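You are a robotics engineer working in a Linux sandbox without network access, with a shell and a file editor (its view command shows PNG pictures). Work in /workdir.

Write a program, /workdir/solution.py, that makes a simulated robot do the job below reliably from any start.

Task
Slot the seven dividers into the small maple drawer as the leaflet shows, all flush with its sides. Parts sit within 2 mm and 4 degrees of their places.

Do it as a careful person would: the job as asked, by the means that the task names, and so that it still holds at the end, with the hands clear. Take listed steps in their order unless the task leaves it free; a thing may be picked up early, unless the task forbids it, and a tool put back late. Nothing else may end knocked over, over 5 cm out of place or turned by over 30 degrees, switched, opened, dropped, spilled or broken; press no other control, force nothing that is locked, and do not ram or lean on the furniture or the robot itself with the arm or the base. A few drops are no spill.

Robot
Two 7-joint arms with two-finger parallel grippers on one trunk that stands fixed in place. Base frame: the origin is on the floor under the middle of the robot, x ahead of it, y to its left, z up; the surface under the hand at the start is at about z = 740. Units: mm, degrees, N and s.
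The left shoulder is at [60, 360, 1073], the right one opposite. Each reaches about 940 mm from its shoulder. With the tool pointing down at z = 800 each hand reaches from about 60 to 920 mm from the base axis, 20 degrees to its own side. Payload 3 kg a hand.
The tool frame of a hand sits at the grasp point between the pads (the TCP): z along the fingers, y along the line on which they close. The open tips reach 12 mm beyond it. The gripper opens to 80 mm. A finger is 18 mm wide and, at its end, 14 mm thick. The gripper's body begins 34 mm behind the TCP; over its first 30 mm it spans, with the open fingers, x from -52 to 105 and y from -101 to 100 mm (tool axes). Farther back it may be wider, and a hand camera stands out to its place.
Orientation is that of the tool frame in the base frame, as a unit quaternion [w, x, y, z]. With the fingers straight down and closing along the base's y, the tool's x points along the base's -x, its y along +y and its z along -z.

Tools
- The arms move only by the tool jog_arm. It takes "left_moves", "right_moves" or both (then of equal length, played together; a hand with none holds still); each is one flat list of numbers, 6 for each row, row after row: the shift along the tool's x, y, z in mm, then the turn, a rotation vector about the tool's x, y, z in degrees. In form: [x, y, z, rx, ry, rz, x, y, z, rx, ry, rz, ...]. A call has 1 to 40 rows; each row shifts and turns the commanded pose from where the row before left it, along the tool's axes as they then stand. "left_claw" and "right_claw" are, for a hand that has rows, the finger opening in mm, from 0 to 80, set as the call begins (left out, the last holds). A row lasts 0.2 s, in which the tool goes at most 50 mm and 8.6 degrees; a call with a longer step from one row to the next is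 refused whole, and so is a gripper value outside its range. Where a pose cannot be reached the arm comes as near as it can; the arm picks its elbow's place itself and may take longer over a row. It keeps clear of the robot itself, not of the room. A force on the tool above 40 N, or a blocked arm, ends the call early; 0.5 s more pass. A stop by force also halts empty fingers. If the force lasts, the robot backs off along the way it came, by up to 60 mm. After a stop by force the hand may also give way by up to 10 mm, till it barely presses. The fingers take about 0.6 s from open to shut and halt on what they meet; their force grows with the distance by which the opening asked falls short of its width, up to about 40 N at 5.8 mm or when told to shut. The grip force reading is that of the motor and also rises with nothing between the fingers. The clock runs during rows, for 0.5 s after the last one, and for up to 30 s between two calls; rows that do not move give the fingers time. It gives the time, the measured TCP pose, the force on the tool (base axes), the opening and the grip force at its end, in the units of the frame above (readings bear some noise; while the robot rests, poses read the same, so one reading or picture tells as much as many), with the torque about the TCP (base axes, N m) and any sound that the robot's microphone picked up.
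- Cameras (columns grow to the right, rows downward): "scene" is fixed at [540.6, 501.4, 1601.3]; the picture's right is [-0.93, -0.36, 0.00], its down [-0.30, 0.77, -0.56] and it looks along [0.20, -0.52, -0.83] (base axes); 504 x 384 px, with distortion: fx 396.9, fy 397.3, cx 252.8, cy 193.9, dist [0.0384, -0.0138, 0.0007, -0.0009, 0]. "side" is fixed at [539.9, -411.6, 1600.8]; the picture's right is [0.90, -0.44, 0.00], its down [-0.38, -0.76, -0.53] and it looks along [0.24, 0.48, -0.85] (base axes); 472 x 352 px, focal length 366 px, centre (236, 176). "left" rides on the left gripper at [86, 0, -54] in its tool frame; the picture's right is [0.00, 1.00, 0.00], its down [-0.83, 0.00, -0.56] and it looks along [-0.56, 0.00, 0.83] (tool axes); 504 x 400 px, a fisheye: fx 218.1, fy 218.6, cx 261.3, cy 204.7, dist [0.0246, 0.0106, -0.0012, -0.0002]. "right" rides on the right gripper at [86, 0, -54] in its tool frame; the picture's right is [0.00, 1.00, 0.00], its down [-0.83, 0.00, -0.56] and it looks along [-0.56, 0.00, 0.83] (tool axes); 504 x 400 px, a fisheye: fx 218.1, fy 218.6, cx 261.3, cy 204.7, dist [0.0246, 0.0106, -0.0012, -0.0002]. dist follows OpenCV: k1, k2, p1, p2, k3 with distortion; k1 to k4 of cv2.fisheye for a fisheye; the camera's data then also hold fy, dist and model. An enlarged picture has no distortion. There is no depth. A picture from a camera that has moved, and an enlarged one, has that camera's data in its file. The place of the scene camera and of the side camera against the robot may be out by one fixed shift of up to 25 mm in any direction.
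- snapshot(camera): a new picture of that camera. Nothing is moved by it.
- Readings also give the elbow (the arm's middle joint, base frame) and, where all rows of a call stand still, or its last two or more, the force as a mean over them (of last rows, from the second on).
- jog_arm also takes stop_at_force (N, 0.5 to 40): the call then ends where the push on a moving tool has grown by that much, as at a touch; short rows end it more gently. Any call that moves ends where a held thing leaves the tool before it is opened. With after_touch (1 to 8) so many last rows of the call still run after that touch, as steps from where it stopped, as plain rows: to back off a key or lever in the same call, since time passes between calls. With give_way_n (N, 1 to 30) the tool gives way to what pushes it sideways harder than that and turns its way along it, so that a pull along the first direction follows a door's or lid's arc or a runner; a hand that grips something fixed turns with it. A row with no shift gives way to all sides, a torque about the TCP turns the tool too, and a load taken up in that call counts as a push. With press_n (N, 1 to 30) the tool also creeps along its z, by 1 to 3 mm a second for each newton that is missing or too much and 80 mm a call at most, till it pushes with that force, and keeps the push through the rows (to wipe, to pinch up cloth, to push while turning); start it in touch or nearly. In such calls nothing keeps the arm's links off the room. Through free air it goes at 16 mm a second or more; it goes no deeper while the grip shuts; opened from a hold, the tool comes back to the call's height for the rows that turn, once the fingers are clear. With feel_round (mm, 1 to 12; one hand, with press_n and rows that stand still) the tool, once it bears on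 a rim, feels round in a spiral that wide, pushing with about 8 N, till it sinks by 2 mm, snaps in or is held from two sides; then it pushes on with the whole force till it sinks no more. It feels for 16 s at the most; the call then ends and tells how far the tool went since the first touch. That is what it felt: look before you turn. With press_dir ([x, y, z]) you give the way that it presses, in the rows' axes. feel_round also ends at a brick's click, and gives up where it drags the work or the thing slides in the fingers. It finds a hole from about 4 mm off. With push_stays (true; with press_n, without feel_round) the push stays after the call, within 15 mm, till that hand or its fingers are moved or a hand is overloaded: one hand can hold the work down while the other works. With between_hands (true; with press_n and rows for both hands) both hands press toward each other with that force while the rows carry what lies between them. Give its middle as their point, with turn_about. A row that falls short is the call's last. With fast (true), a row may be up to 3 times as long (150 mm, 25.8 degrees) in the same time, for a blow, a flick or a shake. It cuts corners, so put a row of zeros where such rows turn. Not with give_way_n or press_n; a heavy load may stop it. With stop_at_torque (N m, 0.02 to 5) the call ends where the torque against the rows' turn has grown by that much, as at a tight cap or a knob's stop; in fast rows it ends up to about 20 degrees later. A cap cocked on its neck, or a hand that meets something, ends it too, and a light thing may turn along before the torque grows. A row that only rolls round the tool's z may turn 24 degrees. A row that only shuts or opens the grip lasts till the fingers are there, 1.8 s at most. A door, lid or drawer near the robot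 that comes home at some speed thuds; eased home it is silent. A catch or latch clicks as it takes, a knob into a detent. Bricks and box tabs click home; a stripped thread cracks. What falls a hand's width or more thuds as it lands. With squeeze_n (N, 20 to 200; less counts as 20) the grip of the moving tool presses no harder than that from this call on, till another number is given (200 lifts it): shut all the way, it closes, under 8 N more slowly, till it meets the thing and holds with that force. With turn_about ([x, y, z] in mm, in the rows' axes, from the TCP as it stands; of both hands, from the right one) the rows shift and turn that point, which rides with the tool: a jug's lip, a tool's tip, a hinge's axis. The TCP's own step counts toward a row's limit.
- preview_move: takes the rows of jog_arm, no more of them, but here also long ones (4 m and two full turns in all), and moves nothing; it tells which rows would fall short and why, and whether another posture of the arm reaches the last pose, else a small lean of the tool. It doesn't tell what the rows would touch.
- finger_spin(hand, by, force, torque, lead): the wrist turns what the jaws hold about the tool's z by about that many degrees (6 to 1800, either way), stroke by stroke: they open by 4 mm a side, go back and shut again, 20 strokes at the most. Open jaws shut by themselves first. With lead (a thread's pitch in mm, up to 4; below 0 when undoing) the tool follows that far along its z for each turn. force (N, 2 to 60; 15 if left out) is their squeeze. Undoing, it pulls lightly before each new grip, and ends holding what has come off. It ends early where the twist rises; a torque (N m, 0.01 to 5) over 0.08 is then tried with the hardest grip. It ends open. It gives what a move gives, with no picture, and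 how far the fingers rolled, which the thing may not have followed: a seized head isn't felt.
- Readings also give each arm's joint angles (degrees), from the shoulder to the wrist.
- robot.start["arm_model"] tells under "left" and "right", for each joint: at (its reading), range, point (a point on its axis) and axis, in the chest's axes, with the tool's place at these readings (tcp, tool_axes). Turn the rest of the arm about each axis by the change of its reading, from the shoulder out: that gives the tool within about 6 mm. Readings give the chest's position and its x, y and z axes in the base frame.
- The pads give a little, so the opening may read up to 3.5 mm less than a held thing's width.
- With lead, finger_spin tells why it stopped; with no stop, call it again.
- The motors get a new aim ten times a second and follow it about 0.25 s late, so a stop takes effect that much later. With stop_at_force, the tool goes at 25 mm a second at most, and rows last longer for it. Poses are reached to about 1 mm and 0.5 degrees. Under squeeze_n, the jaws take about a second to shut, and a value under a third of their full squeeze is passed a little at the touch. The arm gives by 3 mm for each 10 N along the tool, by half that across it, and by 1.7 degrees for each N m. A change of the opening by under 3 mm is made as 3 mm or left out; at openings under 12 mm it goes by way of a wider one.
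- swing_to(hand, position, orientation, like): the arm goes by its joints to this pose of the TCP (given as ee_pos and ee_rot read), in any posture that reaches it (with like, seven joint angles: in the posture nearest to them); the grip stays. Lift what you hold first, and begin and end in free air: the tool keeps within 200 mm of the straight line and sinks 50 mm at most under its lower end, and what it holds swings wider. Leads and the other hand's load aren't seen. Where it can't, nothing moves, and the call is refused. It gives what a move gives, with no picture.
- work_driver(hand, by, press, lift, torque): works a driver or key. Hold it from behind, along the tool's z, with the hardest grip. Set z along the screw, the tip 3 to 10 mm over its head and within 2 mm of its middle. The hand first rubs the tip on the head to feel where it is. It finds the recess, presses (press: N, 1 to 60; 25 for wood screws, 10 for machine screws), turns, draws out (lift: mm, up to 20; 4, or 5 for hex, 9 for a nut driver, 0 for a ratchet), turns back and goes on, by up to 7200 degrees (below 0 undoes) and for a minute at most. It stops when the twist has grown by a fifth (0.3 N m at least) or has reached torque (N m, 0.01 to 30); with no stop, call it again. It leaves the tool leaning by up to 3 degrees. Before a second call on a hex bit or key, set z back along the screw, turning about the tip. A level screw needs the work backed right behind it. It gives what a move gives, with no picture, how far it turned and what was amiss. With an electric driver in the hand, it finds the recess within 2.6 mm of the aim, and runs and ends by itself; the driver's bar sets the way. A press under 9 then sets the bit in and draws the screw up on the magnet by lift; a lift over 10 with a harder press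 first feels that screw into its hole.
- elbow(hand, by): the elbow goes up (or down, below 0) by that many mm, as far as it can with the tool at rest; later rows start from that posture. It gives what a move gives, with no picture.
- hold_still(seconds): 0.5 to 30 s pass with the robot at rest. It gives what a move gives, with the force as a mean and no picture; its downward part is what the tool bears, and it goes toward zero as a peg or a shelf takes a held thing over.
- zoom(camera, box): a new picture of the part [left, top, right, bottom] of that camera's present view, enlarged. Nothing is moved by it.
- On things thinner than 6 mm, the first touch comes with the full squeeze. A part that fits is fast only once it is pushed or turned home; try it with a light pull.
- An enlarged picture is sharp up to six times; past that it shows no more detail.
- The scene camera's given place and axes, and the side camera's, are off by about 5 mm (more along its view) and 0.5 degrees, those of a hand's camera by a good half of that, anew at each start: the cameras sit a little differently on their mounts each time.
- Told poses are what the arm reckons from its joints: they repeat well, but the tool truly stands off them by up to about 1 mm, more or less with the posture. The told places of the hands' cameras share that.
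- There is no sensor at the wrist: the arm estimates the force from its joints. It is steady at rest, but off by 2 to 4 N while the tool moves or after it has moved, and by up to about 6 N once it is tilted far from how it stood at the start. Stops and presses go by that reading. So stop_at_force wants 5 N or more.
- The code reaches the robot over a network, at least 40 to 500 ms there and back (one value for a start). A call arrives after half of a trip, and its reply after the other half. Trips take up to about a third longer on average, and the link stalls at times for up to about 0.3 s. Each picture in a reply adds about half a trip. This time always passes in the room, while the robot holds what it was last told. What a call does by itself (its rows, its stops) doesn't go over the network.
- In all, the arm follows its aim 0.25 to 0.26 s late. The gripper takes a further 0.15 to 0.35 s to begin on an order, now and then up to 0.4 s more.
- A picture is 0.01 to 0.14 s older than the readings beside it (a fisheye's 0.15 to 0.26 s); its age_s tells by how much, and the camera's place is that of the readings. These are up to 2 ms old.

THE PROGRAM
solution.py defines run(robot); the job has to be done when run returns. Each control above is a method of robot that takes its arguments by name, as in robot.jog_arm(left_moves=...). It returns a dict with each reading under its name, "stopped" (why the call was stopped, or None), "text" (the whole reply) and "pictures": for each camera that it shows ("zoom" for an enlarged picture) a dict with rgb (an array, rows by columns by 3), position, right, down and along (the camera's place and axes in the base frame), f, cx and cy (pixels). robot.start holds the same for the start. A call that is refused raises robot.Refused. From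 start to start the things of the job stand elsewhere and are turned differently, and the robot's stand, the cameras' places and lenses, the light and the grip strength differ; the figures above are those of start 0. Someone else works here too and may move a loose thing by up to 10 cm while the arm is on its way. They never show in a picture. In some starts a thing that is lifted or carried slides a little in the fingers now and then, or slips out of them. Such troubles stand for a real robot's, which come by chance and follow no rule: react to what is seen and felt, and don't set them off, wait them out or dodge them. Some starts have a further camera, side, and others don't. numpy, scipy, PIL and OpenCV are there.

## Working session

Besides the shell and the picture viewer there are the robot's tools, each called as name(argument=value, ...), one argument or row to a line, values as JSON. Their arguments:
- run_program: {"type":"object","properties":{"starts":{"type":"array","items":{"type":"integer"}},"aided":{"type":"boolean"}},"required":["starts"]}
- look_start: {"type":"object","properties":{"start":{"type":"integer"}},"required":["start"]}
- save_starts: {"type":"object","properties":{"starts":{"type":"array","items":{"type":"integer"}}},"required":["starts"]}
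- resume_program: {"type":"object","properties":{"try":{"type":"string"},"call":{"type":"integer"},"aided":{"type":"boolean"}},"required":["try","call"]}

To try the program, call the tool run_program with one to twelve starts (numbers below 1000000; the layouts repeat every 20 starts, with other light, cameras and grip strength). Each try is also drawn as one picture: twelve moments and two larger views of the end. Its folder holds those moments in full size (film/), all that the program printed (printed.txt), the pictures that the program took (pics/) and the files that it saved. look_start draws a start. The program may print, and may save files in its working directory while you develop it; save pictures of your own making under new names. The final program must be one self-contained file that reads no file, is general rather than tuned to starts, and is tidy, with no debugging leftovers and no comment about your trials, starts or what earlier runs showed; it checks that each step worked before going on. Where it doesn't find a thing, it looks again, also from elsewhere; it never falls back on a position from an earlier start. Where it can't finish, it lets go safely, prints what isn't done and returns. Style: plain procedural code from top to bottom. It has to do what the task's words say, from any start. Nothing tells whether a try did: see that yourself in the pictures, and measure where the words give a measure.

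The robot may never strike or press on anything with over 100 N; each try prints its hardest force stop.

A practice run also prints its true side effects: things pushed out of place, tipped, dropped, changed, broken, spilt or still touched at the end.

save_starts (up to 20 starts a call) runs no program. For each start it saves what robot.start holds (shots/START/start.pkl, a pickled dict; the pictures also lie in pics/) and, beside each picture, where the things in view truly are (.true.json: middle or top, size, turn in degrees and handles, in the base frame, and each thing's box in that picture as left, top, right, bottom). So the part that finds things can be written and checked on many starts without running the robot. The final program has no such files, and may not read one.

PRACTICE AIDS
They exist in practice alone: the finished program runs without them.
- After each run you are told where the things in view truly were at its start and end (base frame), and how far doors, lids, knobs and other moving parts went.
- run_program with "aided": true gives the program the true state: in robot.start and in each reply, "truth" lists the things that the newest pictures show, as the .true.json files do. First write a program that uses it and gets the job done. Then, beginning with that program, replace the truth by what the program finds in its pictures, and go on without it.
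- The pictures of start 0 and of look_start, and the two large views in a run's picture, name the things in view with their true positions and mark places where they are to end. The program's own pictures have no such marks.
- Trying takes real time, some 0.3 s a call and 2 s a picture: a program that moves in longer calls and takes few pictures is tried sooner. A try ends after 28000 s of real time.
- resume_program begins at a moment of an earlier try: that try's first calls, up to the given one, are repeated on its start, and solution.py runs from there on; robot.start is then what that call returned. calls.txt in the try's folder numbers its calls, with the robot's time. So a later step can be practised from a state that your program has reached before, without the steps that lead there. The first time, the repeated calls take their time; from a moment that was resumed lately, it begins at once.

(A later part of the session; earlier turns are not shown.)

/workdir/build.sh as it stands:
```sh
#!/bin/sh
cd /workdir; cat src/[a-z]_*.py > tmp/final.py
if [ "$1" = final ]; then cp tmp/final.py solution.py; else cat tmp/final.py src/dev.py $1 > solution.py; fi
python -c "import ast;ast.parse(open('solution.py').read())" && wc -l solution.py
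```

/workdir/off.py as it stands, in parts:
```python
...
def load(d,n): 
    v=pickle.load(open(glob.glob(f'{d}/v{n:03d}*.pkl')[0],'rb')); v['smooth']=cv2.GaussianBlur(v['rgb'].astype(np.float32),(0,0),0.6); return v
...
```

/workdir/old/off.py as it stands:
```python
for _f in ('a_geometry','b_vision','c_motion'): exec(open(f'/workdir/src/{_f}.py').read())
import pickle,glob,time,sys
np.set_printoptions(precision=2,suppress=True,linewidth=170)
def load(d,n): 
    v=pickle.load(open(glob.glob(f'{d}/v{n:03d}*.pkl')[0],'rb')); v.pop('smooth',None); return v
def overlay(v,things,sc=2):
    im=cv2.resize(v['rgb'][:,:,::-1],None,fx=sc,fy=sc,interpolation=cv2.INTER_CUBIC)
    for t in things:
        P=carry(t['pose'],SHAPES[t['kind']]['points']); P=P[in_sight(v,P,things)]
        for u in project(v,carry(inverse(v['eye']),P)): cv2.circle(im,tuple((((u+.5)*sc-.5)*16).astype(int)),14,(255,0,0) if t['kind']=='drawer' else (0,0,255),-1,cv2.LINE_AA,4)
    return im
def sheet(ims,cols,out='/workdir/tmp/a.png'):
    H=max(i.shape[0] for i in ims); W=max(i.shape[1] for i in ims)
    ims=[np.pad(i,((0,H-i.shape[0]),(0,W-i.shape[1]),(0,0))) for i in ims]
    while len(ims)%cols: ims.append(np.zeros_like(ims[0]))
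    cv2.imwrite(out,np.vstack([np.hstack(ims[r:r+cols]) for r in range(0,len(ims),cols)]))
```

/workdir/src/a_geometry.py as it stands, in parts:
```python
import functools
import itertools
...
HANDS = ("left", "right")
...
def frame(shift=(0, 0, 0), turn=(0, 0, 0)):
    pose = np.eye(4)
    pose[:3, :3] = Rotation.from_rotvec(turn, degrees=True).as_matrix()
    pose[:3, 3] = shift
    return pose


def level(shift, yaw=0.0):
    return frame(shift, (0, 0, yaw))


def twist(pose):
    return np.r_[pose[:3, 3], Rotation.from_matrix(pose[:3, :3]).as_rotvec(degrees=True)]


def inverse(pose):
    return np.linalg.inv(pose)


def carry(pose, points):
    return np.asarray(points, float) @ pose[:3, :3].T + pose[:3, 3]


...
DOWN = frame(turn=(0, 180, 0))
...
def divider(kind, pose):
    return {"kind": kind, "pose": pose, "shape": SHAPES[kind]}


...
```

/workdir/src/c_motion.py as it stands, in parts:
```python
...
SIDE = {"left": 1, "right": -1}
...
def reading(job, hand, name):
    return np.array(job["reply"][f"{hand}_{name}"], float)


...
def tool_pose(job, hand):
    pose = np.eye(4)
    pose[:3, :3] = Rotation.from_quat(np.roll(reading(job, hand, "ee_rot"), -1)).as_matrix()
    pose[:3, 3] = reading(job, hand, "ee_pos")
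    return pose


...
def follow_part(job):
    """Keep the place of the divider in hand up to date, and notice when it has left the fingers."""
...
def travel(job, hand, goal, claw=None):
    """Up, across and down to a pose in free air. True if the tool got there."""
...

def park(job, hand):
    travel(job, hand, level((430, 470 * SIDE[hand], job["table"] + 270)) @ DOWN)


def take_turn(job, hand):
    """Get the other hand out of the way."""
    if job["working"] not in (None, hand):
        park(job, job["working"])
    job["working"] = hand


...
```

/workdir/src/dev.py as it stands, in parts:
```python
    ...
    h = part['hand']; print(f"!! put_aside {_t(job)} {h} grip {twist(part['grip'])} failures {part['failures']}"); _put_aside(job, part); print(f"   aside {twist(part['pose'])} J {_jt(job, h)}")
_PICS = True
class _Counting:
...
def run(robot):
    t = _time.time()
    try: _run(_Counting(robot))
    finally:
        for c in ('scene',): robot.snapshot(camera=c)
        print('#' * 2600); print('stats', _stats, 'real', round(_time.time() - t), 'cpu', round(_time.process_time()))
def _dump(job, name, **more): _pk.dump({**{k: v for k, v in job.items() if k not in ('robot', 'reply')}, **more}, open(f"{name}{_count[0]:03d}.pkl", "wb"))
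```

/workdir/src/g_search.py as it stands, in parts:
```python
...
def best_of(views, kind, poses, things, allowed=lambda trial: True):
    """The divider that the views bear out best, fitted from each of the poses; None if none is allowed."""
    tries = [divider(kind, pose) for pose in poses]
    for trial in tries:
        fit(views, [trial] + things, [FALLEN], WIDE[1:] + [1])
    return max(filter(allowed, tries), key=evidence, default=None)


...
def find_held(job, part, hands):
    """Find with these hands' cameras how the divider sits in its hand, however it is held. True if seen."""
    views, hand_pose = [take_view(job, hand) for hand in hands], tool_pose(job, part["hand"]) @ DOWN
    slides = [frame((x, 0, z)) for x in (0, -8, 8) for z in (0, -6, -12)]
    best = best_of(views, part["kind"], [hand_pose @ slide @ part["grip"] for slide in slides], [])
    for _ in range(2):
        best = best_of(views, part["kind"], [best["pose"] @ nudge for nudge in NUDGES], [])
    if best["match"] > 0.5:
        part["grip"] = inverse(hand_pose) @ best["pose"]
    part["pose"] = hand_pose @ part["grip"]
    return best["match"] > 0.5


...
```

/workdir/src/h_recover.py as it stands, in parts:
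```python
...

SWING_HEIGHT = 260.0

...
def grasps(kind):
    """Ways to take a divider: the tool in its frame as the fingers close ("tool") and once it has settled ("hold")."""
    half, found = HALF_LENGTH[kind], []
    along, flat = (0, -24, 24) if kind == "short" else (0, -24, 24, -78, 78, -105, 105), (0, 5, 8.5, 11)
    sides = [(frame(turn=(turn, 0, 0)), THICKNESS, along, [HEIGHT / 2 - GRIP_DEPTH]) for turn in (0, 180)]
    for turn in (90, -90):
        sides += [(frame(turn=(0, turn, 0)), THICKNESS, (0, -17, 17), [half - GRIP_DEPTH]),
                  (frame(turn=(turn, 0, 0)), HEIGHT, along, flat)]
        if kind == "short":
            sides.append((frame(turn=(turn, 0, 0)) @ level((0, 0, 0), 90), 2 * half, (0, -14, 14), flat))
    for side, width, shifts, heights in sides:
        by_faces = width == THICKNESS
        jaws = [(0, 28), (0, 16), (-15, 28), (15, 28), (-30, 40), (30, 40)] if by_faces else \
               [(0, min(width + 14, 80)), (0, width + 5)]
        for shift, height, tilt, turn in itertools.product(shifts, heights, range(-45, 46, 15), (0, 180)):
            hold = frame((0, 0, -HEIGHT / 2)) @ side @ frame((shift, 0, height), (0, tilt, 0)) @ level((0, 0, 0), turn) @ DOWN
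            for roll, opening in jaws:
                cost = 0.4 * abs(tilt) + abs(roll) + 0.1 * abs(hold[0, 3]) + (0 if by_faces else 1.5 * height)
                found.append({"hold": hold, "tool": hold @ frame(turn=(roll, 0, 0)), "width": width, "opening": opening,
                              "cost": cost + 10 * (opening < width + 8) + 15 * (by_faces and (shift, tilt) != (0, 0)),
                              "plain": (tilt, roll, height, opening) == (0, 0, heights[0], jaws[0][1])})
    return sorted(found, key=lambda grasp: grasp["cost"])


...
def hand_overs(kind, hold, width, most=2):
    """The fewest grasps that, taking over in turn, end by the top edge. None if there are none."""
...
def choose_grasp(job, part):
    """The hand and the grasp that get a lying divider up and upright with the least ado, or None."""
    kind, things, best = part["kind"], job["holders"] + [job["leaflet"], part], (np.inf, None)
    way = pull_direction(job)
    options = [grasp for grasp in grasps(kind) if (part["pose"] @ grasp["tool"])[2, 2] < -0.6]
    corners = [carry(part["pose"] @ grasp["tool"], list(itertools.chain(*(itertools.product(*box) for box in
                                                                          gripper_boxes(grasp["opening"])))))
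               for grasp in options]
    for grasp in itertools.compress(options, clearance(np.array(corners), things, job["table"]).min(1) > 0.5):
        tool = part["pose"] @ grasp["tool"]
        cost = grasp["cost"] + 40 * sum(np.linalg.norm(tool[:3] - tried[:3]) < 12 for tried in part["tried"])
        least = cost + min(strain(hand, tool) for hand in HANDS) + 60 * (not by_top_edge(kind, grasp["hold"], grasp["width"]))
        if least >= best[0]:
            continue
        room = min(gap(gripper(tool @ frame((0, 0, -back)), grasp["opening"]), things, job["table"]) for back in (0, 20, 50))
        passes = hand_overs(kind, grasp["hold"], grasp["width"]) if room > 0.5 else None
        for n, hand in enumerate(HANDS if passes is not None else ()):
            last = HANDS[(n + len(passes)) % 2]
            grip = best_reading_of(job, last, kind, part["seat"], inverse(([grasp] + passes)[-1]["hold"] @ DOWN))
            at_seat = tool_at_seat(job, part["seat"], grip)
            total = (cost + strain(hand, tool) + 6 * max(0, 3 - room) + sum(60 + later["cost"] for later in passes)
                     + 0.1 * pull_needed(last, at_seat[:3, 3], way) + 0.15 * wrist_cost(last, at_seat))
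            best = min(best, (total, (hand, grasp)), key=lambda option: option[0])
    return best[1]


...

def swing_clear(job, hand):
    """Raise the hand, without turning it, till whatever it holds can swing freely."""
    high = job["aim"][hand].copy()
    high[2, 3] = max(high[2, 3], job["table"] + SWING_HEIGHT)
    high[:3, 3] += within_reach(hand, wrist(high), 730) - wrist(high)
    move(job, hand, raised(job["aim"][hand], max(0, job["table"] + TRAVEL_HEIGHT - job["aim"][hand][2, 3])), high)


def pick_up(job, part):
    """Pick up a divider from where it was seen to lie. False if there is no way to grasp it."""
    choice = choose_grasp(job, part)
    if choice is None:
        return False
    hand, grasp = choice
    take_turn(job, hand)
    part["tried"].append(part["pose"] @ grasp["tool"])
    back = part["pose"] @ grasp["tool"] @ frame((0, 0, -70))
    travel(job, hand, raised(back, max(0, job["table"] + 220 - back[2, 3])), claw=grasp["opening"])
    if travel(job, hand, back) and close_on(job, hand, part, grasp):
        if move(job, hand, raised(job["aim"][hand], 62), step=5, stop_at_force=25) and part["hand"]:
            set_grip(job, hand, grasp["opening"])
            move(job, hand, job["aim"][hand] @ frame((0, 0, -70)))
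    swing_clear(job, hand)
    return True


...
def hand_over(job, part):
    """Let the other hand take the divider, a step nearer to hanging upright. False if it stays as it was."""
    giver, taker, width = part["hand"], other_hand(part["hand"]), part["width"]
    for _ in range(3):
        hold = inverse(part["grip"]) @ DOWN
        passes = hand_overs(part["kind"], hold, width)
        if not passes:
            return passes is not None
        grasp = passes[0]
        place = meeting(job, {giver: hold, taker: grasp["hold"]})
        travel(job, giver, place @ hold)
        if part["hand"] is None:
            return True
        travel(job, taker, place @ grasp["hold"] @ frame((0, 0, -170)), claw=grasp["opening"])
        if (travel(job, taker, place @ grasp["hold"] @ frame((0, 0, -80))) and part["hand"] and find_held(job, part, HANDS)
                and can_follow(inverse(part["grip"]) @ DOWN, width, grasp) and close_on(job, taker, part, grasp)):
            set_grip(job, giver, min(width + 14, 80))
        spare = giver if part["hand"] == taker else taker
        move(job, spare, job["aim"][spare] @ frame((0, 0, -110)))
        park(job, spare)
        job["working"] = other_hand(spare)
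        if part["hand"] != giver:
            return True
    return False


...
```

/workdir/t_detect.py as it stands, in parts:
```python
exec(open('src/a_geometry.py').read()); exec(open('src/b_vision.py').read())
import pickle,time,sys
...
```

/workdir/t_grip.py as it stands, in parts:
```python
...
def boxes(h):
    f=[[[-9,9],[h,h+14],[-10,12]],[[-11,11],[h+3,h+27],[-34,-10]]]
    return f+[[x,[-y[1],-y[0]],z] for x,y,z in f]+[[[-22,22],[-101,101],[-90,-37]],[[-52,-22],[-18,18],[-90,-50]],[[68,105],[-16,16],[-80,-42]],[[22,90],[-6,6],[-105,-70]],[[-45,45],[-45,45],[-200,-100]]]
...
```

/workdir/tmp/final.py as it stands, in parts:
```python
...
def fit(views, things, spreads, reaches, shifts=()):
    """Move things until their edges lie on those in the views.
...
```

```bash
cd /workdir && for s in 26 27 28 29 30 58; do echo "=== $s"; grep -E '!!|found|choice|closed|find_held|handed|aside|^A |Not done|All seven|DROPS' runs/016_start$s/printed.txt | grep -vE 'board .* MOVED|^   H v.*SLID' | cut -c1-250; done; echo; grep -h 'seat-check' runs/016_start*/printed.txt | awk '{print}' | cut -c1-140 | sed 's/call [0-9]* //' | sort -k5,5 | awk '{printf "%s\n",$0}' | cut -c4-110 | grep -E 'short|NOT' | head -50
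```

```text
=== 26
DROPS AT {0, 5}
!! DROP cross up 0.23 15 22 t=112.8 v16 call 44
!! search t=116.4 v16 call 47 left cross up last [626.62  94.41 918.54  -2.47  -5.21  86.18]
   found True t=136.7 v21 call 58 [580.52 119.27 781.21  87.88 -53.27 -68.86] seated False rel seat [  21.66   52.38  -21.15   34.8  -126.48 -122.13]
   choice ('left', 'w 55.0 open 69.0 cost 8 hold at [-24.    0.  -27.5] z [ 0.26 -0.97 -0.  ] x [-0.97 -0.26 -0.  ]', 'passes', 1)
   closed t=158.0 v21 call 64 left w 55.0 open 69.0 cost 8 hold at [-24.    0.  -27.5] z [ 0.26 -0.97 -0.  ] x [-0.97 -0.26 -0.  ] reads 54.8 F [-1.  -1.2  0.8] J [-1, 34, 21, 120, -31, 27, -34]
!! hand_over t=164.2 v21 call 67 left
   find_held t=174.6 v23 call 72 m 0.72/282 change [0.32 0.04 0.2  0.95 0.01 0.09]
   closed t=183.4 v23 call 76 right w 9.0 open 28 cost 17 hold at [ 24.   0. -10.] z [ 0.  0. -1.] x [-1.  0. -0.] reads 9.0 F [-1.3 -0.7  0.1] J [22, 22, 2, 107, 60, 48, -2]
   handed True right t=191.2 v23 call 81 J [-45, -26, 28, 152, 15, 53, -28] [22, 22, 2, 107, 60, 48, -2]
!! put_aside t=191.2 v23 call 81 right grip [-24.     0.     9.94   0.     0.     0.  ] failures 0
   !! t=200.1 right stopped in row 12 (right hand): the force on the tool changed by as much as was asked; the commanded pose now lies on the row's line, as far along as  F [-1.1 -0.9  0.9] w 9.0 at [ 699.4 -315.6  785.2]
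   aside [ 675.32 -315.55  795.09   -0.      0.11    0.11] J [20, 33, -16, 106, 13, 42, -5]
!! search t=204.0 v23 call 87 right cross up last [ 675.32 -315.55  795.09   -0.      0.11    0.11]
   found True t=223.0 v28 call 98 [ 674.5  -315.4   794.83    0.3     0.11    0.08] seated False rel seat [-407.01  -67.77   -7.49    0.26   -0.15  -86.6 ]
   choice ('right', 'w 9.0 open 28 cost 0 hold at [  0.   0. -10.] z [ 0.  0. -1.] x [-1.  0. -0.]', 'passes', 0)
   closed t=241.8 v28 call 104 right w 9.0 open 28 cost 0 hold at [  0.   0. -10.] z [ 0.  0. -1.] x [-1.  0. -0.] reads 8.9 F [-1.6 -1.  -0.9] J [20, 38, -16, 111, 18, 33, -8]
!! DROP short 0.12 5 21 t=522.0 v88 call 245
!! search t=526.2 v88 call 248 right short last [ 735.71 -152.15  918.65    1.5    -1.82   25.18]
   found True t=544.8 v93 call 259 [ 794.57 -214.58  761.67    3.43 -179.96    1.14] seated False rel seat [-214.53 -234.58  -40.57 -120.64 -133.09    0.91]
   choice ('right', 'w 9.0 open 28 cost 0 hold at [  0.  -0. -45.] z [-0.  0.  1.] x [1. 0. 0.]', 'passes', 0)
   closed t=560.9 v93 call 265 right w 9.0 open 28 cost 0 hold at [  0.  -0. -45.] z [-0.  0.  1.] x [1. 0. 0.] reads 9.0 F [-0.8  0.8 -0.8] J [13, 56, -3, 72, 2, 52, 9]
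All seven dividers are in.
=== 27
DROPS AT {2, 3}
!! DROP long 0.21 2 15 t=202.0 v40 call 98
!! search t=205.6 v40 call 101 right long last [692.41 -96.84 917.67   0.11  -0.39  -2.98]
   found True t=222.8 v45 call 112 [ 698.23 -115.2   800.74   -0.95   -0.07   -2.69] seated False rel seat [  67.28 -234.13   -1.84   -0.96   -0.14    1.07]
   choice ('right', 'w 9.0 open 28 cost 0 hold at [  0.   0. -10.] z [ 0.  0. -1.] x [-1.  0. -0.]', 'passes', 0)
   closed t=241.5 v45 call 118 right w 9.0 open 28 cost 0 hold at [  0.   0. -10.] z [ 0.  0. -1.] x [-1.  0. -0.] reads 8.8 F [ 1.5 -2.4  0. ] J [20, 46, 1, 94, -3, 41, 26]
!! DROP cross down 0.2 6 22 t=303.8 v57 call 150
!! search t=307.4 v57 call 153 left cross down last [661.82  18.5  918.86  -2.41  -1.64 145.53]
   found True t=325.0 v62 call 164 [720.23  24.83 743.35   3.36 127.68 123.45] seated False rel seat [-136.6  -132.23  -59.43   70.28   71.59   68.83]
   choice None
A cross down divider lies where it can't be grasped.
Not done: these dividers are not in the drawer: cross down, short, short, short.
=== 28
DROPS AT {1, 2}
!! DROP long 0.09 1 21 t=155.2 v28 call 70
!! search t=159.0 v28 call 73 left long last [795.28 214.64 917.68  -0.23  -0.22   0.  ]
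   found True t=176.9 v33 call 84 [ 792.97  213.21  745.58    0.25 -179.96    2.04] seated False rel seat [-280.07  111.56  -57.17 -125.45  127.86   -1.48]
   choice ('left', 'w 9.0 open 28 cost 0 hold at [  0.  -0. -45.] z [-0.  0.  1.] x [1. 0. 0.]', 'passes', 0)
   closed t=195.6 v33 call 90 left w 9.0 open 28 cost 0 hold at [  0.  -0. -45.] z [-0.  0.  1.] x [1. 0. 0.] reads 8.8 F [ 0.9 -0.6  2. ] J [10, 57, 2, 72, 0, 50, 11]
!! DROP long 0.07 8 21 t=263.4 v45 call 122
!! search t=268.1 v45 call 125 right long last [ 678.77 -179.15  917.96    0.09   -2.73  -48.3 ]
   found True t=289.8 v50 call 136 [ 667.61 -320.13  766.22   89.4   -12.28  -12.3 ] seated False rel seat [252.07  64.51 -36.39  76.58  56.56  56.56]
   choice ('left', 'w 55.0 open 69.0 cost 30 hold at [-78.   11.  -27.5] z [ 0.26 -0.97 -0.  ] x [-0.97 -0.26 -0.  ]', 'passes', 1)
   closed t=316.9 v50 call 143 left w 55.0 open 69.0 cost 30 hold at [-78.   11.  -27.5] z [ 0.26 -0.97 -0.  ] x [-0.97 -0.26 -0.  ] reads 54.4 F [ 0.6 -3.4  0.6] J [43, 76, 18, 43, -33, 52, 48]
!! hand_over t=323.1 v50 call 146 left
   !! NOT find_held t=334.5 v52 call 151 m 0.29/289 change [-0.  0.  0.  0. -0.  0.]
   !! NOT find_held t=354.2 v54 call 158 m 0.31/276 change [-0.  0.  0.  0. -0.  0.]
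   !! NOT find_held t=373.9 v56 call 165 m 0.24/296 change [-0.  0.  0.  0. -0.  0.]
   handed False left t=383.7 v56 call 167 J [-30, 34, 59, 108, 20, 54, -12] [23, -30, -40, 152, -24, 54, 2]
!! put_aside t=383.7 v56 call 167 left grip [ 72.5  -27.5  -30.87  89.44  11.77 -11.77] failures 0
   aside [796.56 338.57 760.98  89.28  12.03 -11.51] J [-21, 38, 24, 100, -19, 46, 12]
!! search t=396.7 v56 call 173 left long last [796.56 338.57 760.98  89.28  12.03 -11.51]
   found True t=414.3 v61 call 184 [ 795.06  393.3   743.65    0.57 -127.15 -126.95] seated False rel seat [-459.54  207.23  -59.06   69.05  -69.81  -69.83]
   choice ('left', 'w 55.0 open 69.0 cost 22 hold at [  0.   11.  -27.5] z [ 0.26 -0.97 -0.  ] x [0.97 0.26 0.  ]', 'passes', 1)
   !! travel short left [813.38 366.07 958.46   0.47] [ 2.09  2.16  4.04 -0.26 -2.17  9.7 ] 753
   closed t=434.9 v61 call 190 left w 55.0 open 69.0 cost 22 hold at [  0.   11.  -27.5] z [ 0.26 -0.97 -0.  ] x [0.97 0.26 0.  ] reads 54.6 F [ 0.3 -2.4  1.5] J [-1, 73, 1, 45, -1, 76, 0]
!! hand_over t=441.5 v61 call 193 left
   find_held t=457.9 v63 call 198 m 0.83/336 change [ 0.97  0.99  0.4   0.19 -0.05  0.2 ]
   closed t=466.2 v63 call 202 right w 9.0 open 28 cost 23 hold at [ 78.   0. -10.] z [-0.  0. -1.] x [ 1. -0. -0.] reads 9.0 F [-1.2 -0.4 -2. ] J [48, 39, -38, 86, 68, 83, -196]
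   handed True right t=476.9 v63 call 207 J [-77, -44, 59, 150, 42, 64, -49] [48, 39, -38, 86, 68, 83, -196]
!! put_aside t=476.9 v63 call 207 right grip [  78.      0.      9.95   -0.      0.   -180.  ] failures 0
   !! t=489.7 right stopped in row 11 (right hand): the force on the tool changed by as much as was asked; the commanded pose now lies on the row's line, as far along as  F [ 0.2 -0.4 -0.4] w 9.0 at [ 630.7 -456.   785.6]
   aside [ 708.69 -456.96  795.45    0.     -0.18  179.31] J [55, 58, -71, 116, 66, 61, -48]
!! search t=493.7 v63 call 213 right long last [ 708.69 -456.96  795.45    0.     -0.18  179.31]
   found True t=511.7 v68 call 224 [ 708.14 -456.88  795.02   -0.06    0.3   179.29] seated False rel seat [390.   101.96  -7.29   0.27  -0.03 -92.06]
   choice ('right', 'w 9.0 open 28 cost 0 hold at [  0.   0. -10.] z [-0.  0. -1.] x [ 1. -0. -0.]', 'passes', 0)
   closed t=530.9 v68 call 230 right w 9.0 open 28 cost 0 hold at [  0.   0. -10.] z [-0.  0. -1.] x [ 1. -0. -0.] reads 8.8 F [ 1.1 -0.2  1.1] J [41, 68, -60, 97, 68, 60, -43]
!! put_aside t=541.6 v70 call 236 right grip [   0.3     0.37   -1.02    0.49    0.   -179.95] failures 0
   !! t=554.2 right stopped in row 11 (right hand): the force on the tool changed by as much as was asked; the commanded pose now lies on the row's line, as far along as  F [-0.1 -0.4  1. ] w 8.6 at [ 709.5 -456.8  795.7]
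   aside [ 709.8  -456.43  794.68   -0.13    0.18  179.25] J [44, 62, -67, 98, 62, 66, -41]
!! search t=558.2 v70 call 242 right long last [ 709.8  -456.43  794.68   -0.13    0.18  179.25]
   found True t=576.6 v75 call 253 [ 709.31 -456.86  740.23 -179.99    1.21   -0.15] seated False rel seat [ 390.38  102.94  -61.85 -129.56 -124.79   -0.28]
   choice ('right', 'w 9.0 open 28 cost 17 hold at [ 24.  -0. -45.] z [0. 0. 1.] x [-1.  0.  0.]', 'passes', 0)
   closed t=595.6 v75 call 259 right w 9.0 open 28 cost 17 hold at [ 24.  -0. -45.] z [0. 0. 1.] x [-1.  0.  0.] reads 9.0 F [ 1.1 -0.7  1.1] J [38, 69, -59, 90, 66, 61, -40]
!! put_aside t=601.8 v75 call 262 right grip [-24.    -0.     9.96   0.    -0.   180.  ] failures 0
   !! t=603.2 right stopped in row 4 (right hand): the held thing left the tool; the commanded pose is now the measured one F [ 0.8 -0.9  0.6] w 0.0 at [ 733.4 -457.4  911. ]
   !! travel short right [ 733.42 -456.7   908.46   -0.45] [ 0.02 -0.7  -2.54 -0.23 -0.11  0.01] 680
   aside [ 709.38 -457.25  920.91   -0.18   -0.36  179.54] J [42, 60, -68, 92, 58, 70, -38]
!! search t=603.2 v75 call 263 right long last [ 709.38 -457.25  920.91   -0.18   -0.36  179.54]
   found True t=621.4 v80 call 274 [ 706.32 -471.15  743.99  -89.77    3.27   -3.16] seated False rel seat [404.34  99.46 -58.09 -71.62 -65.11  65.24]
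   choice ('right', 'w 55.0 open 69.0 cost 24 hold at [ 78.  -11.  -27.5] z [ 0.  1. -0.] x [-1.  0. -0.]', 'passes', 1)
   closed t=642.0 v80 call 280 right w 55.0 open 69.0 cost 24 hold at [ 78.  -11.  -27.5] z [ 0.  1. -0.] x [-1.  0. -0.] reads 54.0 F [ 1.2 -1.2  1.5] J [24, 78, -57, 70, 65, 64, -33]
!! hand_over t=648.5 v80 call 283 right
   find_held t=658.1 v82 call 288 m 0.84/281 change [-0.44 -0.82 -0.07  1.35 -0.08 -0.12]
   closed t=666.6 v82 call 292 left w 9.0 open 28 cost 0 hold at [  0.   0. -10.] z [ 0.  0. -1.] x [-1.  0. -0.] reads 8.8 F [ 2.5 -0.9  2.5] J [-102, -30, 118, 112, 77, 74, -31]
   handed True left t=674.5 v82 call 297 J [-102, -30, 117, 112, 76, 74, -31] [107, 40, -125, 151, 37, 61, -46]
   !! not taken 35.9 0.1 False
!! search t=723.2 v94 call 320 right cross down last [ 781.34 -251.13  800.33   -0.33   -0.06   -0.6 ]
   found True t=743.1 v99 call 331 [ 781.14 -248.9   800.55   -4.73    0.09   -0.51] seated False rel seat [ 136.13 -235.39   -1.81   -4.72    0.04   -1.66]
   choice ('right', 'w 9.0 open 28 cost 0 hold at [  0.   0. -10.] z [ 0.  0. -1.] x [-1.  0. -0.]', 'passes', 0)
   closed t=761.9 v99 call 337 right w 9.0 open 28 cost 0 hold at [  0.   0. -10.] z [ 0.  0. -1.] x [-1.  0. -0.] reads 8.8 F [0.8 0.6 1.3] J [42, 67, -47, 76, 46, 58, -10]
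All seven dividers are in.
=== 29
DROPS AT {1, 4}
!! DROP long 0.09 1 15 t=137.3 v26 call 62
!! search t=141.1 v26 call 65 left long last [694.15 320.02 919.52  -0.11  -0.14   0.34]
   found True t=159.1 v31 call 76 [694.09 320.31 745.91  -0.16 179.94  -0.09] seated False rel seat [-54.93 226.99 -56.8  -13.01 179.53  -0.15]
   choice ('left', 'w 9.0 open 28 cost 0 hold at [  0.  -0. -45.] z [-0.  0.  1.] x [1. 0. 0.]', 'passes', 0)
   closed t=178.0 v31 call 82 left w 9.0 open 28 cost 0 hold at [  0.  -0. -45.] z [-0.  0.  1.] x [1. 0. 0.] reads 8.9 F [-1.1 -1.8 -0.3] J [-3, 39, 6, 107, -7, 35, 8]
!! DROP short 0.78 23 23 t=351.7 v67 call 169
!! search t=355.8 v67 call 172 left short last [716.25 129.95 890.17  -1.96  -9.33 -97.87]
   found True t=376.3 v72 call 183 [727.96 135.49 834.67 -28.09  28.73  66.59] seated False rel seat [-11.83   5.91  31.52 -54.96  -3.32 159.07]
   choice ('left', 'w 9.0 open 28 cost 0 hold at [  0.   0. -10.] z [-0.  0. -1.] x [ 1. -0. -0.]', 'passes', 0)
   closed t=392.3 v72 call 189 left w 9.0 open 28 cost 0 hold at [  0.   0. -10.] z [-0.  0. -1.] x [ 1. -0. -0.] reads 9.1 F [-0.8  1.2  3.3] J [-21, 57, 41, 89, 6, 46, -109]
All seven dividers are in.
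=== 30
DROPS AT {1, 6}
   !! t=135.1 left stopped in row 8 (left hand): the held thing left the tool; the commanded pose is now the measured one F [ 0.2  0.8 -0.7] w 0.0 at [654.5  57.1 825.3]
     v22 t=135.1 !! FAIL x 0.1 y [-0.5 -0.5] z [-21.5 -21.7] F [ 0.8 -0.2 -0.7] | grip [-0.44  0.47 10.28 -0.29  0.  ] m 0.83 s 0.87 | drawer 0.87/732 d [-0.95 -0.56  0.07 -0.08] | miss [ 0.  0.  0. -0.  0.  0.]
!! search t=138.5 v22 call 54 left cross up last [654.96  57.49 835.59  -0.1   -0.03  89.68]
   found True t=159.1 v27 call 65 [654.36  57.28 801.94   0.18  -0.09 -90.3 ] seated True rel seat [  -0.08   -0.     -0.17    0.13   -0.34 -179.96]
!! DROP long 0.89 15 15 t=183.7 v29 call 74
!! search t=188.2 v29 call 77 left long last [603.61 107.29 888.46  -4.93  -1.89  -0.45]
   found True t=207.2 v34 call 88 [600.4  102.59 828.77  -0.49 -13.28  -0.25] seated False rel seat [ -3.11  -0.04  26.64  -0.42 -13.3    0.08]
   choice ('left', 'w 9.0 open 28 cost 0 hold at [  0.   0. -10.] z [ 0.  0. -1.] x [-1.  0. -0.]', 'passes', 0)
   closed t=227.5 v34 call 94 left w 9.0 open 28 cost 0 hold at [  0.   0. -10.] z [ 0.  0. -1.] x [-1.  0. -0.] reads 8.8 F [1.9 1.4 0.7] J [14, 30, 9, 123, -31, 18, 50]
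!! DROP short 0.06 12 17 t=510.1 v94 call 234
!! search t=514.0 v94 call 237 right short last [695.74  53.   891.42  10.21  -7.92 179.41]
   found True t=532.2 v99 call 248 [704.34  87.51 806.93 -85.6   33.25 -33.31] seated False rel seat [ -12.84  -30.22    4.09  -40.03 -102.54  102.27]
   choice ('right', 'w 70.5 open 80 cost 16 hold at [ -0.  -11.  -41.5] z [ 0.  1. -0.] x [-0. -0. -1.]', 'passes', 1)
   closed t=551.5 v99 call 254 right w 70.5 open 80 cost 16 hold at [ -0.  -11.  -41.5] z [ 0.  1. -0.] x [-0. -0. -1.] reads 69.3 F [ 0.2 -0.5 -0.5] J [18, 56, 23, 74, -23, 55, -2]
!! hand_over t=557.7 v99 call 257 right
   find_held t=566.9 v101 call 262 m 0.84/127 change [-0.88  2.44  1.13 -2.86 -0.5   0.27]
   closed t=574.8 v101 call 266 left w 9.0 open 28 cost 0 hold at [  0.   0. -10.] z [ 0.  0. -1.] x [-1.  0. -0.] reads 9.0 F [3.8 0.7 0.5] J [-5, 29, 30, 99, 39, 63, -22]
   handed True left t=583.6 v101 call 271 J [-5, 29, 30, 99, 38, 63, -22] [-145, 37, 129, 151, -33, 58, 9]
All seven dividers are in.
=== 58
DROPS AT {4, 6}
   !! t=86.8 left stopped in row 6 (left hand): the held thing left the tool; the commanded pose is now the measured one F [-0.3  0.4  0. ] w 0.0 at [598.  303.5 908.7]
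   !! travel short left [674.14 117.25 880.77 -89.12] [188.38 -70.84 -27.57   5.54   2.1  -85.61] 660
   H v14 t=86.8 !! FAIL x 188.1 y [-40.5 193.8] z [59.9 59.8] F [0.4 0.3 0. ] | None | left board 0.82/496 d [-0.11  0.42  0.59  0.08] | miss [0. 0. 0. 0. 0. 0.]
!! search t=86.8 v14 call 36 left cross up last [598.22 303.49 918.02  -0.11   0.   176.56]
   found True t=104.2 v19 call 47 [594.59 309.86 800.65   0.23  -0.05 179.93] seated False rel seat [194.56  80.48  -2.05   0.09  -0.1   89.2 ]
   choice ('left', 'w 9.0 open 28 cost 0 hold at [  0.   0. -10.] z [-0.  0. -1.] x [ 1. -0. -0.]', 'passes', 0)
   closed t=123.0 v19 call 53 left w 9.0 open 28 cost 0 hold at [  0.   0. -10.] z [-0.  0. -1.] x [ 1. -0. -0.] reads 8.9 F [-0.8 -0.9  0.2] J [0, 28, 4, 129, -6, 24, 10]
   !! entry failed long 0
!! DROP short 0.49 1 22 t=355.5 v73 call 176
!! search t=359.1 v73 call 179 left short last [ 522.24 -218.34  919.18    0.12    0.07    3.09]
   found True t=376.1 v78 call 190 [ 523.51 -219.99  745.76  178.23    5.13   -0.36] seated False rel seat [ 415.14 -106.89  -57.04  123.29  129.19    1.62]
   choice ('right', 'w 9.0 open 28 cost 0 hold at [  0.  -0. -45.] z [0. 0. 1.] x [-1.  0.  0.]', 'passes', 0)
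   closed t=395.5 v78 call 197 right w 9.0 open 28 cost 0 hold at [  0.  -0. -45.] z [0. 0. 1.] x [-1.  0.  0.] reads 8.9 F [ 0.3 -1.2  0.5] J [11, 22, 5, 138, -10, 20, 22]
   !! t=520.5 left stopped in row 4 (left hand): the held thing left the tool; the commanded pose is now the measured one F [ 0.3 -0.2 -0.2] w 0.0 at [535.1 419.6 893.7]
!! search t=520.5 v104 call 264 left short last [535.01 419.56 903.58  -0.09  -0.36 180.  ]
   found True t=537.9 v109 call 275 [536.08 418.33 745.88 178.43   0.3    0.1 ] seated False rel seat [ 120.9  -305.71  -56.83   -0.94 -179.98   -2.56]
   choice ('left', 'w 9.0 open 28 cost 0 hold at [  0.  -0. -45.] z [0. 0. 1.] x [-1.  0.  0.]', 'passes', 0)
   closed t=553.1 v109 call 281 left w 9.0 open 28 cost 0 hold at [  0.  -0. -45.] z [0. 0. 1.] x [-1.  0.  0.] reads 8.9 F [-0.7 -0.7  0. ] J [5, 22, -10, 140, 16, 19, -19]
     v113 t=570.5 !! FAIL x 1.1 y [-0.4 -0.5] z [-1.4  5.9] F [3.2 1.4 6.4] | grip [-0.63  0.22  9.99 -0.72 -0.21] m 0.33 s 0.46 | drawer 0.79/1061 d [-0.19  0.18 -0.32  0.06] | miss [ 0.6  0.3 -3.5 -0.3  0.2  0. ]
   !! entry failed short 0
!! put_aside t=574.9 v115 call 294 left grip [  2.38   0.38  -3.66  -1.59  -0.04 179.77] failures 1
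   !! t=584.9 left stopped in row 9 (left hand): the force on the tool changed by as much as was asked; the commanded pose now lies on the row's line, as far along as th F [ 0.2 -0.8  0.8] w 7.9 at [523.4 514.8 804.3]
   aside [525.72 515.17 800.6    0.03  -0.03 179.55] J [0, 10, -18, 139, 5, 32, -22]
!! search t=588.7 v115 call 300 left short last [525.72 515.17 800.6    0.03  -0.03 179.55]
   found True t=606.1 v120 call 311 [ 533.03  515.62  739.55 -179.14    0.15   -0.18] seated False rel seat [ 122.76 -403.85  -62.59   -1.42 -179.98    1.25]
   choice ('left', 'w 9.0 open 28 cost 0 hold at [  0.  -0. -45.] z [0. 0. 1.] x [-1.  0.  0.]', 'passes', 0)
   closed t=621.2 v120 call 317 left w 9.0 open 28 cost 0 hold at [  0.  -0. -45.] z [0. 0. 1.] x [-1.  0.  0.] reads 8.9 F [-1.2  0.2  0.9] J [-9, 24, -8, 137, 8, 19, -23]
All seven dividers are in.

seat-check t=416.8 v79 short m 0.85 s 0.49 n 84 d [-0.27  0.41  0.15  0.02 -0.46  0.03] drawer drawer 0.73/
seat-check t=417.4 v82 short m 0.84 s 0.58 n 80 d [ 0.06  0.19  0.46 -0.   -0.53  0.03] drawer drawer 0.71/
seat-check t=430.4 v82 short m 0.79 s 0.52 n 84 d [-0.32  0.17  0.25  0.01 -0.2  -0.02] drawer drawer 0.80/
seat-check t=437.5 v80 short m 0.75 s 0.50 n 84 d [-0.38  0.36  0.24  0.02 -0.03  0.01] drawer drawer 0.80/
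seat-check t=456.4 v90 short m 0.93 s 0.58 n 68 d [ 0.17 -0.12 -0.44 -0.    0.24  0.03] drawer drawer 0.72/
seat-check t=467.6 v91 short m 0.93 s 0.55 n 70 d [-0.21  0.01 -0.42 -0.01 -0.23  0.02] drawer drawer 0.87/
seat-check t=469.3 v81 short m 0.78 s 0.51 n 68 d [-0.29  0.2   0.02 -0.01 -0.14 -0.  ] drawer drawer 0.78/
seat-check t=482.4 v94 short m 0.96 s 0.62 n 68 d [-0.21 -0.02 -0.27  0.   -0.18  0.02] drawer drawer 0.86/
seat-check t=492.0 v92 short m 0.88 s 0.49 n 76 d [-0.14 -0.04 -0.07 -0.02 -0.55  0.01] drawer drawer 0.87/
seat-check t=501.9 v86 short m 0.87 s 0.56 n 68 d [-0.18  0.11 -0.17 -0.   -0.24 -0.  ] drawer drawer 0.78/
seat-check t=503.4 v102 short m 0.89 s 0.50 n 74 d [-0.24  0.01 -0.03 -0.04 -0.28  0.04] drawer drawer 0.80
seat-check t=507.4 v99 short m 0.89 s 0.52 n 74 d [-0.22 -0.08 -0.02 -0.01 -0.46  0.02] drawer drawer 0.82/
seat-check t=523.2 v91 short m 0.94 s 0.50 n 70 d [ 0.08 -0.04 -0.5   0.01  0.56  0.02] drawer drawer 0.75/
seat-check t=549.4 v99 short m 0.86 s 0.49 n 84 d [-0.46  0.52  0.45  0.   -0.49  0.03] drawer drawer 0.78/
seat-check t=554.3 v111 short m 0.79 s 0.50 n 86 d [ 0.46 -0.31  0.41 -0.04  0.57 -0.02] drawer drawer 0.84
seat-check t=555.7 v108 short m 0.88 s 0.62 n 76 d [ 0.48 -0.44 -0.   -0.01  0.58  0.01] drawer drawer 0.85
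seat-check t=570.2 v103 short m 0.96 s 0.57 n 68 d [-0.07  0.19 -0.46  0.   -0.63  0.03] drawer drawer 0.82
seat-check t=600.7 v103 short m 0.88 s 0.60 n 68 d [-0.2  -0.04 -0.87 -0.    0.35  0.01] drawer drawer 0.81
seat-check t=603.7 v111 short m 0.82 s 0.51 n 84 d [-0.32 -0.13  0.   -0.02 -0.35  0.02] drawer drawer 0.80
seat-check t=617.1 v111 short m 0.88 s 0.53 n 72 d [ 0.21 -0.1  -0.1  -0.02  0.42  0.03] drawer drawer 0.87
seat-check t=617.1 v115 short m 0.69 s 0.50 n 84 d [ 0.49 -0.34  0.3  -0.03  0.04 -0.01] drawer drawer 0.86
seat-check t=641.9 v116 short m 0.87 s 0.56 n 76 d [ 0.42 -0.43  0.01 -0.02  0.45  0.02] drawer drawer 0.83
seat-check t=648.7 v115 short m 0.81 s 0.60 n 86 d [-0.28 -0.17  0.5  -0.02 -0.29  0.04] drawer drawer 0.86
seat-check t=658.4 v130 short m 0.90 s 0.54 n 68 d [ 0.02 -0.22 -0.48 -0.    0.73  0.03] drawer drawer 0.87
seat-check t=754.8 v133 short m 0.83 s 0.62 n 84 d [ 0.31 -0.13  0.08 -0.01  0.56 -0.01] drawer drawer 0.78
seat-check t=767.1 v133 short m 0.88 s 0.55 n 68 d [ 0.35  0.1  -0.12 -0.    0.23  0.02] drawer drawer 0.79
seat-check t=853.3 v121 short m 0.76 s 0.52 n 84 d [ 0.42 -0.25  0.71 -0.02  0.48 -0.03] drawer drawer 0.82
seat-check t=904.6 v133 short m 0.89 s 0.56 n 70 d [-0.08  0.05 -0.19 -0.   -0.46  0.02] drawer drawer 0.80
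seat-check t=957.4 v145 short m 0.89 s 0.50 n 82 d [-0.31 -0.39 -0.43 -0.07  0.08  0.01] drawer drawer 0.88
!! NOT seat-check t=557.5 v101 short m 0.75 s 0.39 n 84 d [ 0.63  0.44  1.48 -0.05 -1.53  0.01] drawer draw
```

```bash
cd /workdir && cat off.py; ls runs/016_start28 | head -20 | tr '\n' ' '; ls runs/016_start28/pics | head -5; python - <<'EOF'
import pickle, numpy as np, cv2
def v(s,n): return pickle.load(open(f'/workdir/runs/016_start{s}/v{n:03d}.pkl','rb'))['rgb']
a=np.hstack([v(28,51),v(28,52),v(28,46)]); b=np.hstack([v(24,95),v(25,69),v(27,59)])
cv2.imwrite('/workdir/tmp/m.png',np.vstack([a,b])[...,::-1])
EOF
```

```text
import glob
for _f in sorted(glob.glob('/workdir/src/[a-z]_*.py')): exec(open(_f).read())
import pickle,glob,time,sys
np.set_printoptions(precision=2,suppress=True,linewidth=170)
def load(d,n): 
    v=pickle.load(open(glob.glob(f'{d}/v{n:03d}*.pkl')[0],'rb')); v['smooth']=cv2.GaussianBlur(v['rgb'].astype(np.float32),(0,0),0.6); return v
def overlay(v,things,sc=2):
    im=cv2.resize(v['rgb'][:,:,::-1],None,fx=sc,fy=sc,interpolation=cv2.INTER_CUBIC)
    for t in things:
        P=carry(t['pose'],t['shape']['points']); P=P[in_sight(v,P,things)]
        for u in project(v,carry(inverse(v['eye']),P)): cv2.circle(im,tuple((((u+.5)*sc-.5)*16).astype(int)),14,(255,0,0) if t['kind']=='drawer' else (0,0,255),-1,cv2.LINE_AA,4)
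    return im
def sheet(ims,cols,out='/workdir/tmp/a.png'):
    H=max(i.shape[0] for i in ims); W=max(i.shape[1] for i in ims)
    ims=[np.pad(i,((0,H-i.shape[0]),(0,W-i.shape[1]),(0,0))) for i in ims]
    while len(ims)%cols: ims.append(np.zeros_like(ims[0]))
    cv2.imwrite(out,np.vstack([np.hstack(ims[r:r+cols]) for r in range(0,len(ims),cols)]))
F033.pkl F050.pkl F061.pkl F068.pkl F075.pkl F080.pkl F099.pkl G052.pkl G054.pkl G056.pkl G063.pkl G082.pkl S028.pkl S045.pkl S056.pkl S063.pkl S070.pkl S075.pkl S094.pkl calls.txt 000_left.json
000_left.png
000_right.json
000_right.png
000_scene.json
```

View /workdir/tmp/m.png

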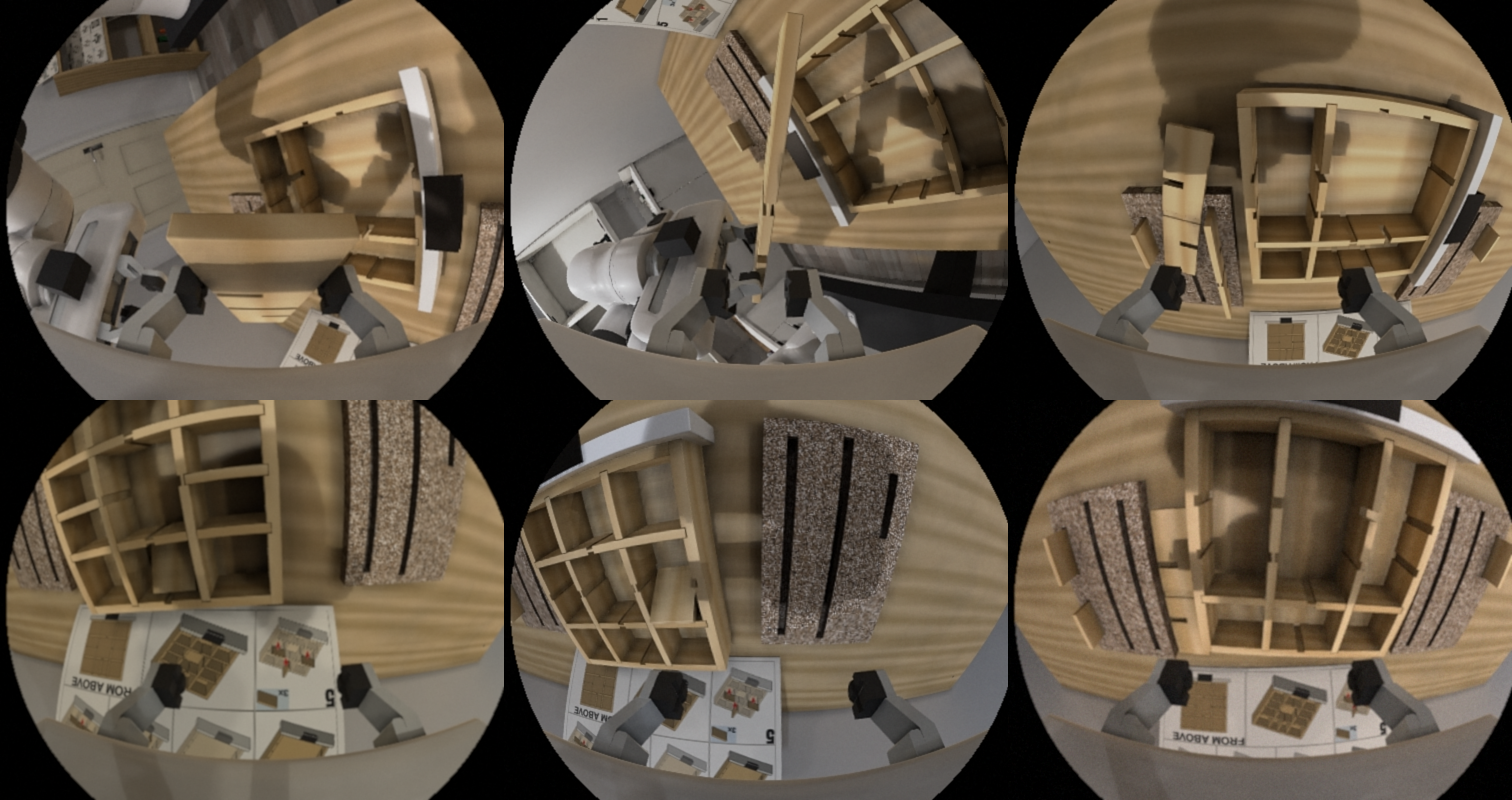

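```bash
cd /workdir && python - <<'EOF'
def sub(path, old, new, count=1):
    s = open(path).read()
    assert s.count(old) >= 1, (path, old[:60])
    open(path, 'w').write(s.replace(old, new, count))
sub('src/c_motion.py', '''def park(job, hand):
    travel(job, hand, level((430, 470 * SIDE[hand], job["table"] + 270)) @ DOWN)


def take_turn(job, hand):
    """Get the other hand out of the way."""
    if job["working"] not in (None, hand):
        park(job, job["working"])
    job["working"] = hand
''', '''def elbow_strayed(job, hand):
    return abs(reading(job, hand, "joint angles")[2]) > 40


def park(job, hand):
    """Move the hand aside, and bring the arm back to its first posture if it has strayed from that."""
    robot, spot = job["robot"], [430.0, 470.0 * SIDE[hand], job["table"] + 290]
    travel(job, hand, level(spot) @ DOWN)
    if elbow_strayed(job, hand):
        with contextlib.suppress(robot.Refused):
            job["reply"] = robot.swing_to(hand=hand, position=spot, orientation=[0, 0, 1, 0],
                                          like=list(robot.start[f"{hand}_joint angles"]))
            job["aim"][hand] = tool_pose(job, hand)
            follow_part(job)


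def take_turn(job, hand):
    """Get the other hand out of the way, and this one's arm into a good posture."""
    if job["working"] != hand:
        park(job, job["working"])
    if elbow_strayed(job, hand):
        park(job, hand)
    job["working"] = hand
''')
sub('src/a_geometry.py', 'import functools', 'import contextlib\nimport functools')
sub('src/g_search.py', '''    slides = [frame((x, 0, z)) for x in (0, -8, 8) for z in (0, -6, -12)]
    best = best_of(views, part["kind"], [hand_pose @ slide @ part["grip"] for slide in slides], [])
''', '''    boxes = part["shape"]["boxes"]
    pads = frame(carry(part["grip"], np.clip(inverse(part["grip"])[:3, 3], boxes.min((0, 2)), boxes.max((0, 2)))))
    changes = [frame((x, 0, z)) for x in (0, -8, 8) for z in (0, -6, -12)]
    changes += [pads @ frame(turn=(0, pivot, 0)) @ inverse(pads) for pivot in range(-90, 91, 4)]
    best = best_of(views, part["kind"], [hand_pose @ change @ part["grip"] for change in changes], [])
''')
sub('src/h_recover.py', 'SWING_HEIGHT = 260.0', 'SWING_HEIGHT = 290.0')
sub('src/h_recover.py', '15 * (by_faces and (shift, tilt) != (0, 0))', '30 * (by_faces and (shift, tilt) != (0, 0))')
sub('src/h_recover.py', '''    part["tried"].append(part["pose"] @ grasp["tool"])
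    back = part["pose"] @ grasp["tool"] @ frame((0, 0, -70))
''', '''    tool = part["pose"] @ grasp["tool"]
    back = tool @ frame((0, 0, -70))
''')
sub('src/h_recover.py', '''    swing_clear(job, hand)
    return True
''', '''    if part["hand"] is None:
        part["tried"].append(tool)
    swing_clear(job, hand)
    return True
''')
EOF
cat > t_held2.py <<'EOF'
from off import *
for s,n in ((28,52),(28,54),(28,56),(28,63),(28,82),(20,35),(22,76),(24,57),(26,23),(30,101)):
    d=f'runs/016_start{s}'; J=pickle.load(open(f'{d}/G{n:03d}.pkl','rb')); part=J['part']; part['grip']=J['old']; V={v['hand']:v for v in (load(d,n-1),load(d,n))}
    take_view=lambda job,h:V[h]; tool_pose=lambda job,h:V[h]['tool']
    t=time.time(); r=find_held(J,part,HANDS); hold=inverse(part['grip'])@DOWN; ps=hand_overs(part['kind'],hold,part['width'])
    tr=divider(part['kind'],part['pose']); fit(list(V.values()),[tr],[[.1]*6],[1,1])
    print(s,n,r,round(tr['match'],2),twist(part['grip']@inverse(J['old'])),f'{time.time()-t:.1f}s',ps and [p['hold'][:3,3] for p in ps])
EOF
python t_held2.py
```

```text
Traceback (most recent call last):
  File "/workdir/t_held2.py", line 5, in <module>
    t=time.time(); r=find_held(J,part,HANDS); hold=inverse(part['grip'])@DOWN; ps=hand_overs(part['kind'],hold,part['width'])
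                     ~~~~~~~~~^^^^^^^^^^^^^^
  File "<string>", line 126, in find_held
  File "<string>", line 154, in take_view
KeyError: 'robot'
```

```bash
cd /workdir && sed -i 's/^from off import \*/import off\nfrom off import */; s/    take_view=lambda job,h:V\[h\]; tool_pose=lambda/    off.take_view=lambda job,h:V[h]; off.tool_pose=lambda/' t_held2.py && python t_held2.py
```

```text
28 52 True 0.77 [ 1.02  0.12 -0.09  0.2   5.48  0.07] 3.1s [array([  0.,   0., -10.])]
28 54 True 0.8 [ 1.3  -0.04 -0.23  0.46  5.51 -0.  ] 3.2s [array([  0.,   0., -10.])]
28 56 True 0.75 [ 1.28 -0.1  -0.19  0.57  5.65 -0.07] 3.1s [array([  0.,   0., -10.])]
28 63 True 0.84 [-1.21  0.44  0.8  -0.22  0.16  0.01] 2.9s [array([ 78.,   0., -10.])]
28 82 True 0.84 [-0.42 -0.22  0.34  1.35 -0.07  0.02] 2.8s [array([  0.,   0., -10.])]
20 35 True 0.78 [ 0.15  0.98  0.66  0.97 -0.1   0.81] 2.8s [array([  0.,   0., -10.])]
22 76 True 0.8 [ 1.81  0.42 -0.14 -0.28  0.35 -0.65] 1.1s [array([ 24.,   0., -10.])]
24 57 True 0.75 [ 0.83  0.21 -0.53 -0.58 -0.4  -0.21] 2.6s [array([  0.,   0., -10.])]
26 23 True 0.69 [ 0.42 -0.21  0.36  0.92 -0.12 -0.12] 3.5s [array([ 24.,   0., -10.])]
30 101 True 0.84 [ 1.73  0.47 -0.37  0.33  2.8   0.38] 1.2s [array([  0.,   0., -10.])]
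```

```bash
cd /workdir && sed -i 's/for pivot in range(-90, 91, 4)/for pivot in range(-60, 61, 3)/' src/g_search.py && sed -i "s/print('#' \* 2600)/print('#' * 2600)/; s/^_PICS = True/_PICS = False/" src/dev.py && ./build.sh && cat > rep.sh <<'EOF'
#!/bin/sh
for d in /workdir/runs/$1_start*; do echo "=== $d"; grep -E '!!|found|choice|closed|find_held|handed|aside|^A |^The |Not done|DROPS|Error|refused' $d/printed.txt | grep -vE '^   v(6|12) .*board .* MOVED|^   H v.*SLID' | cut -c1-${2:-230}; done
EOF
chmod +x rep.sh
```

```text
1594 solution.py
```

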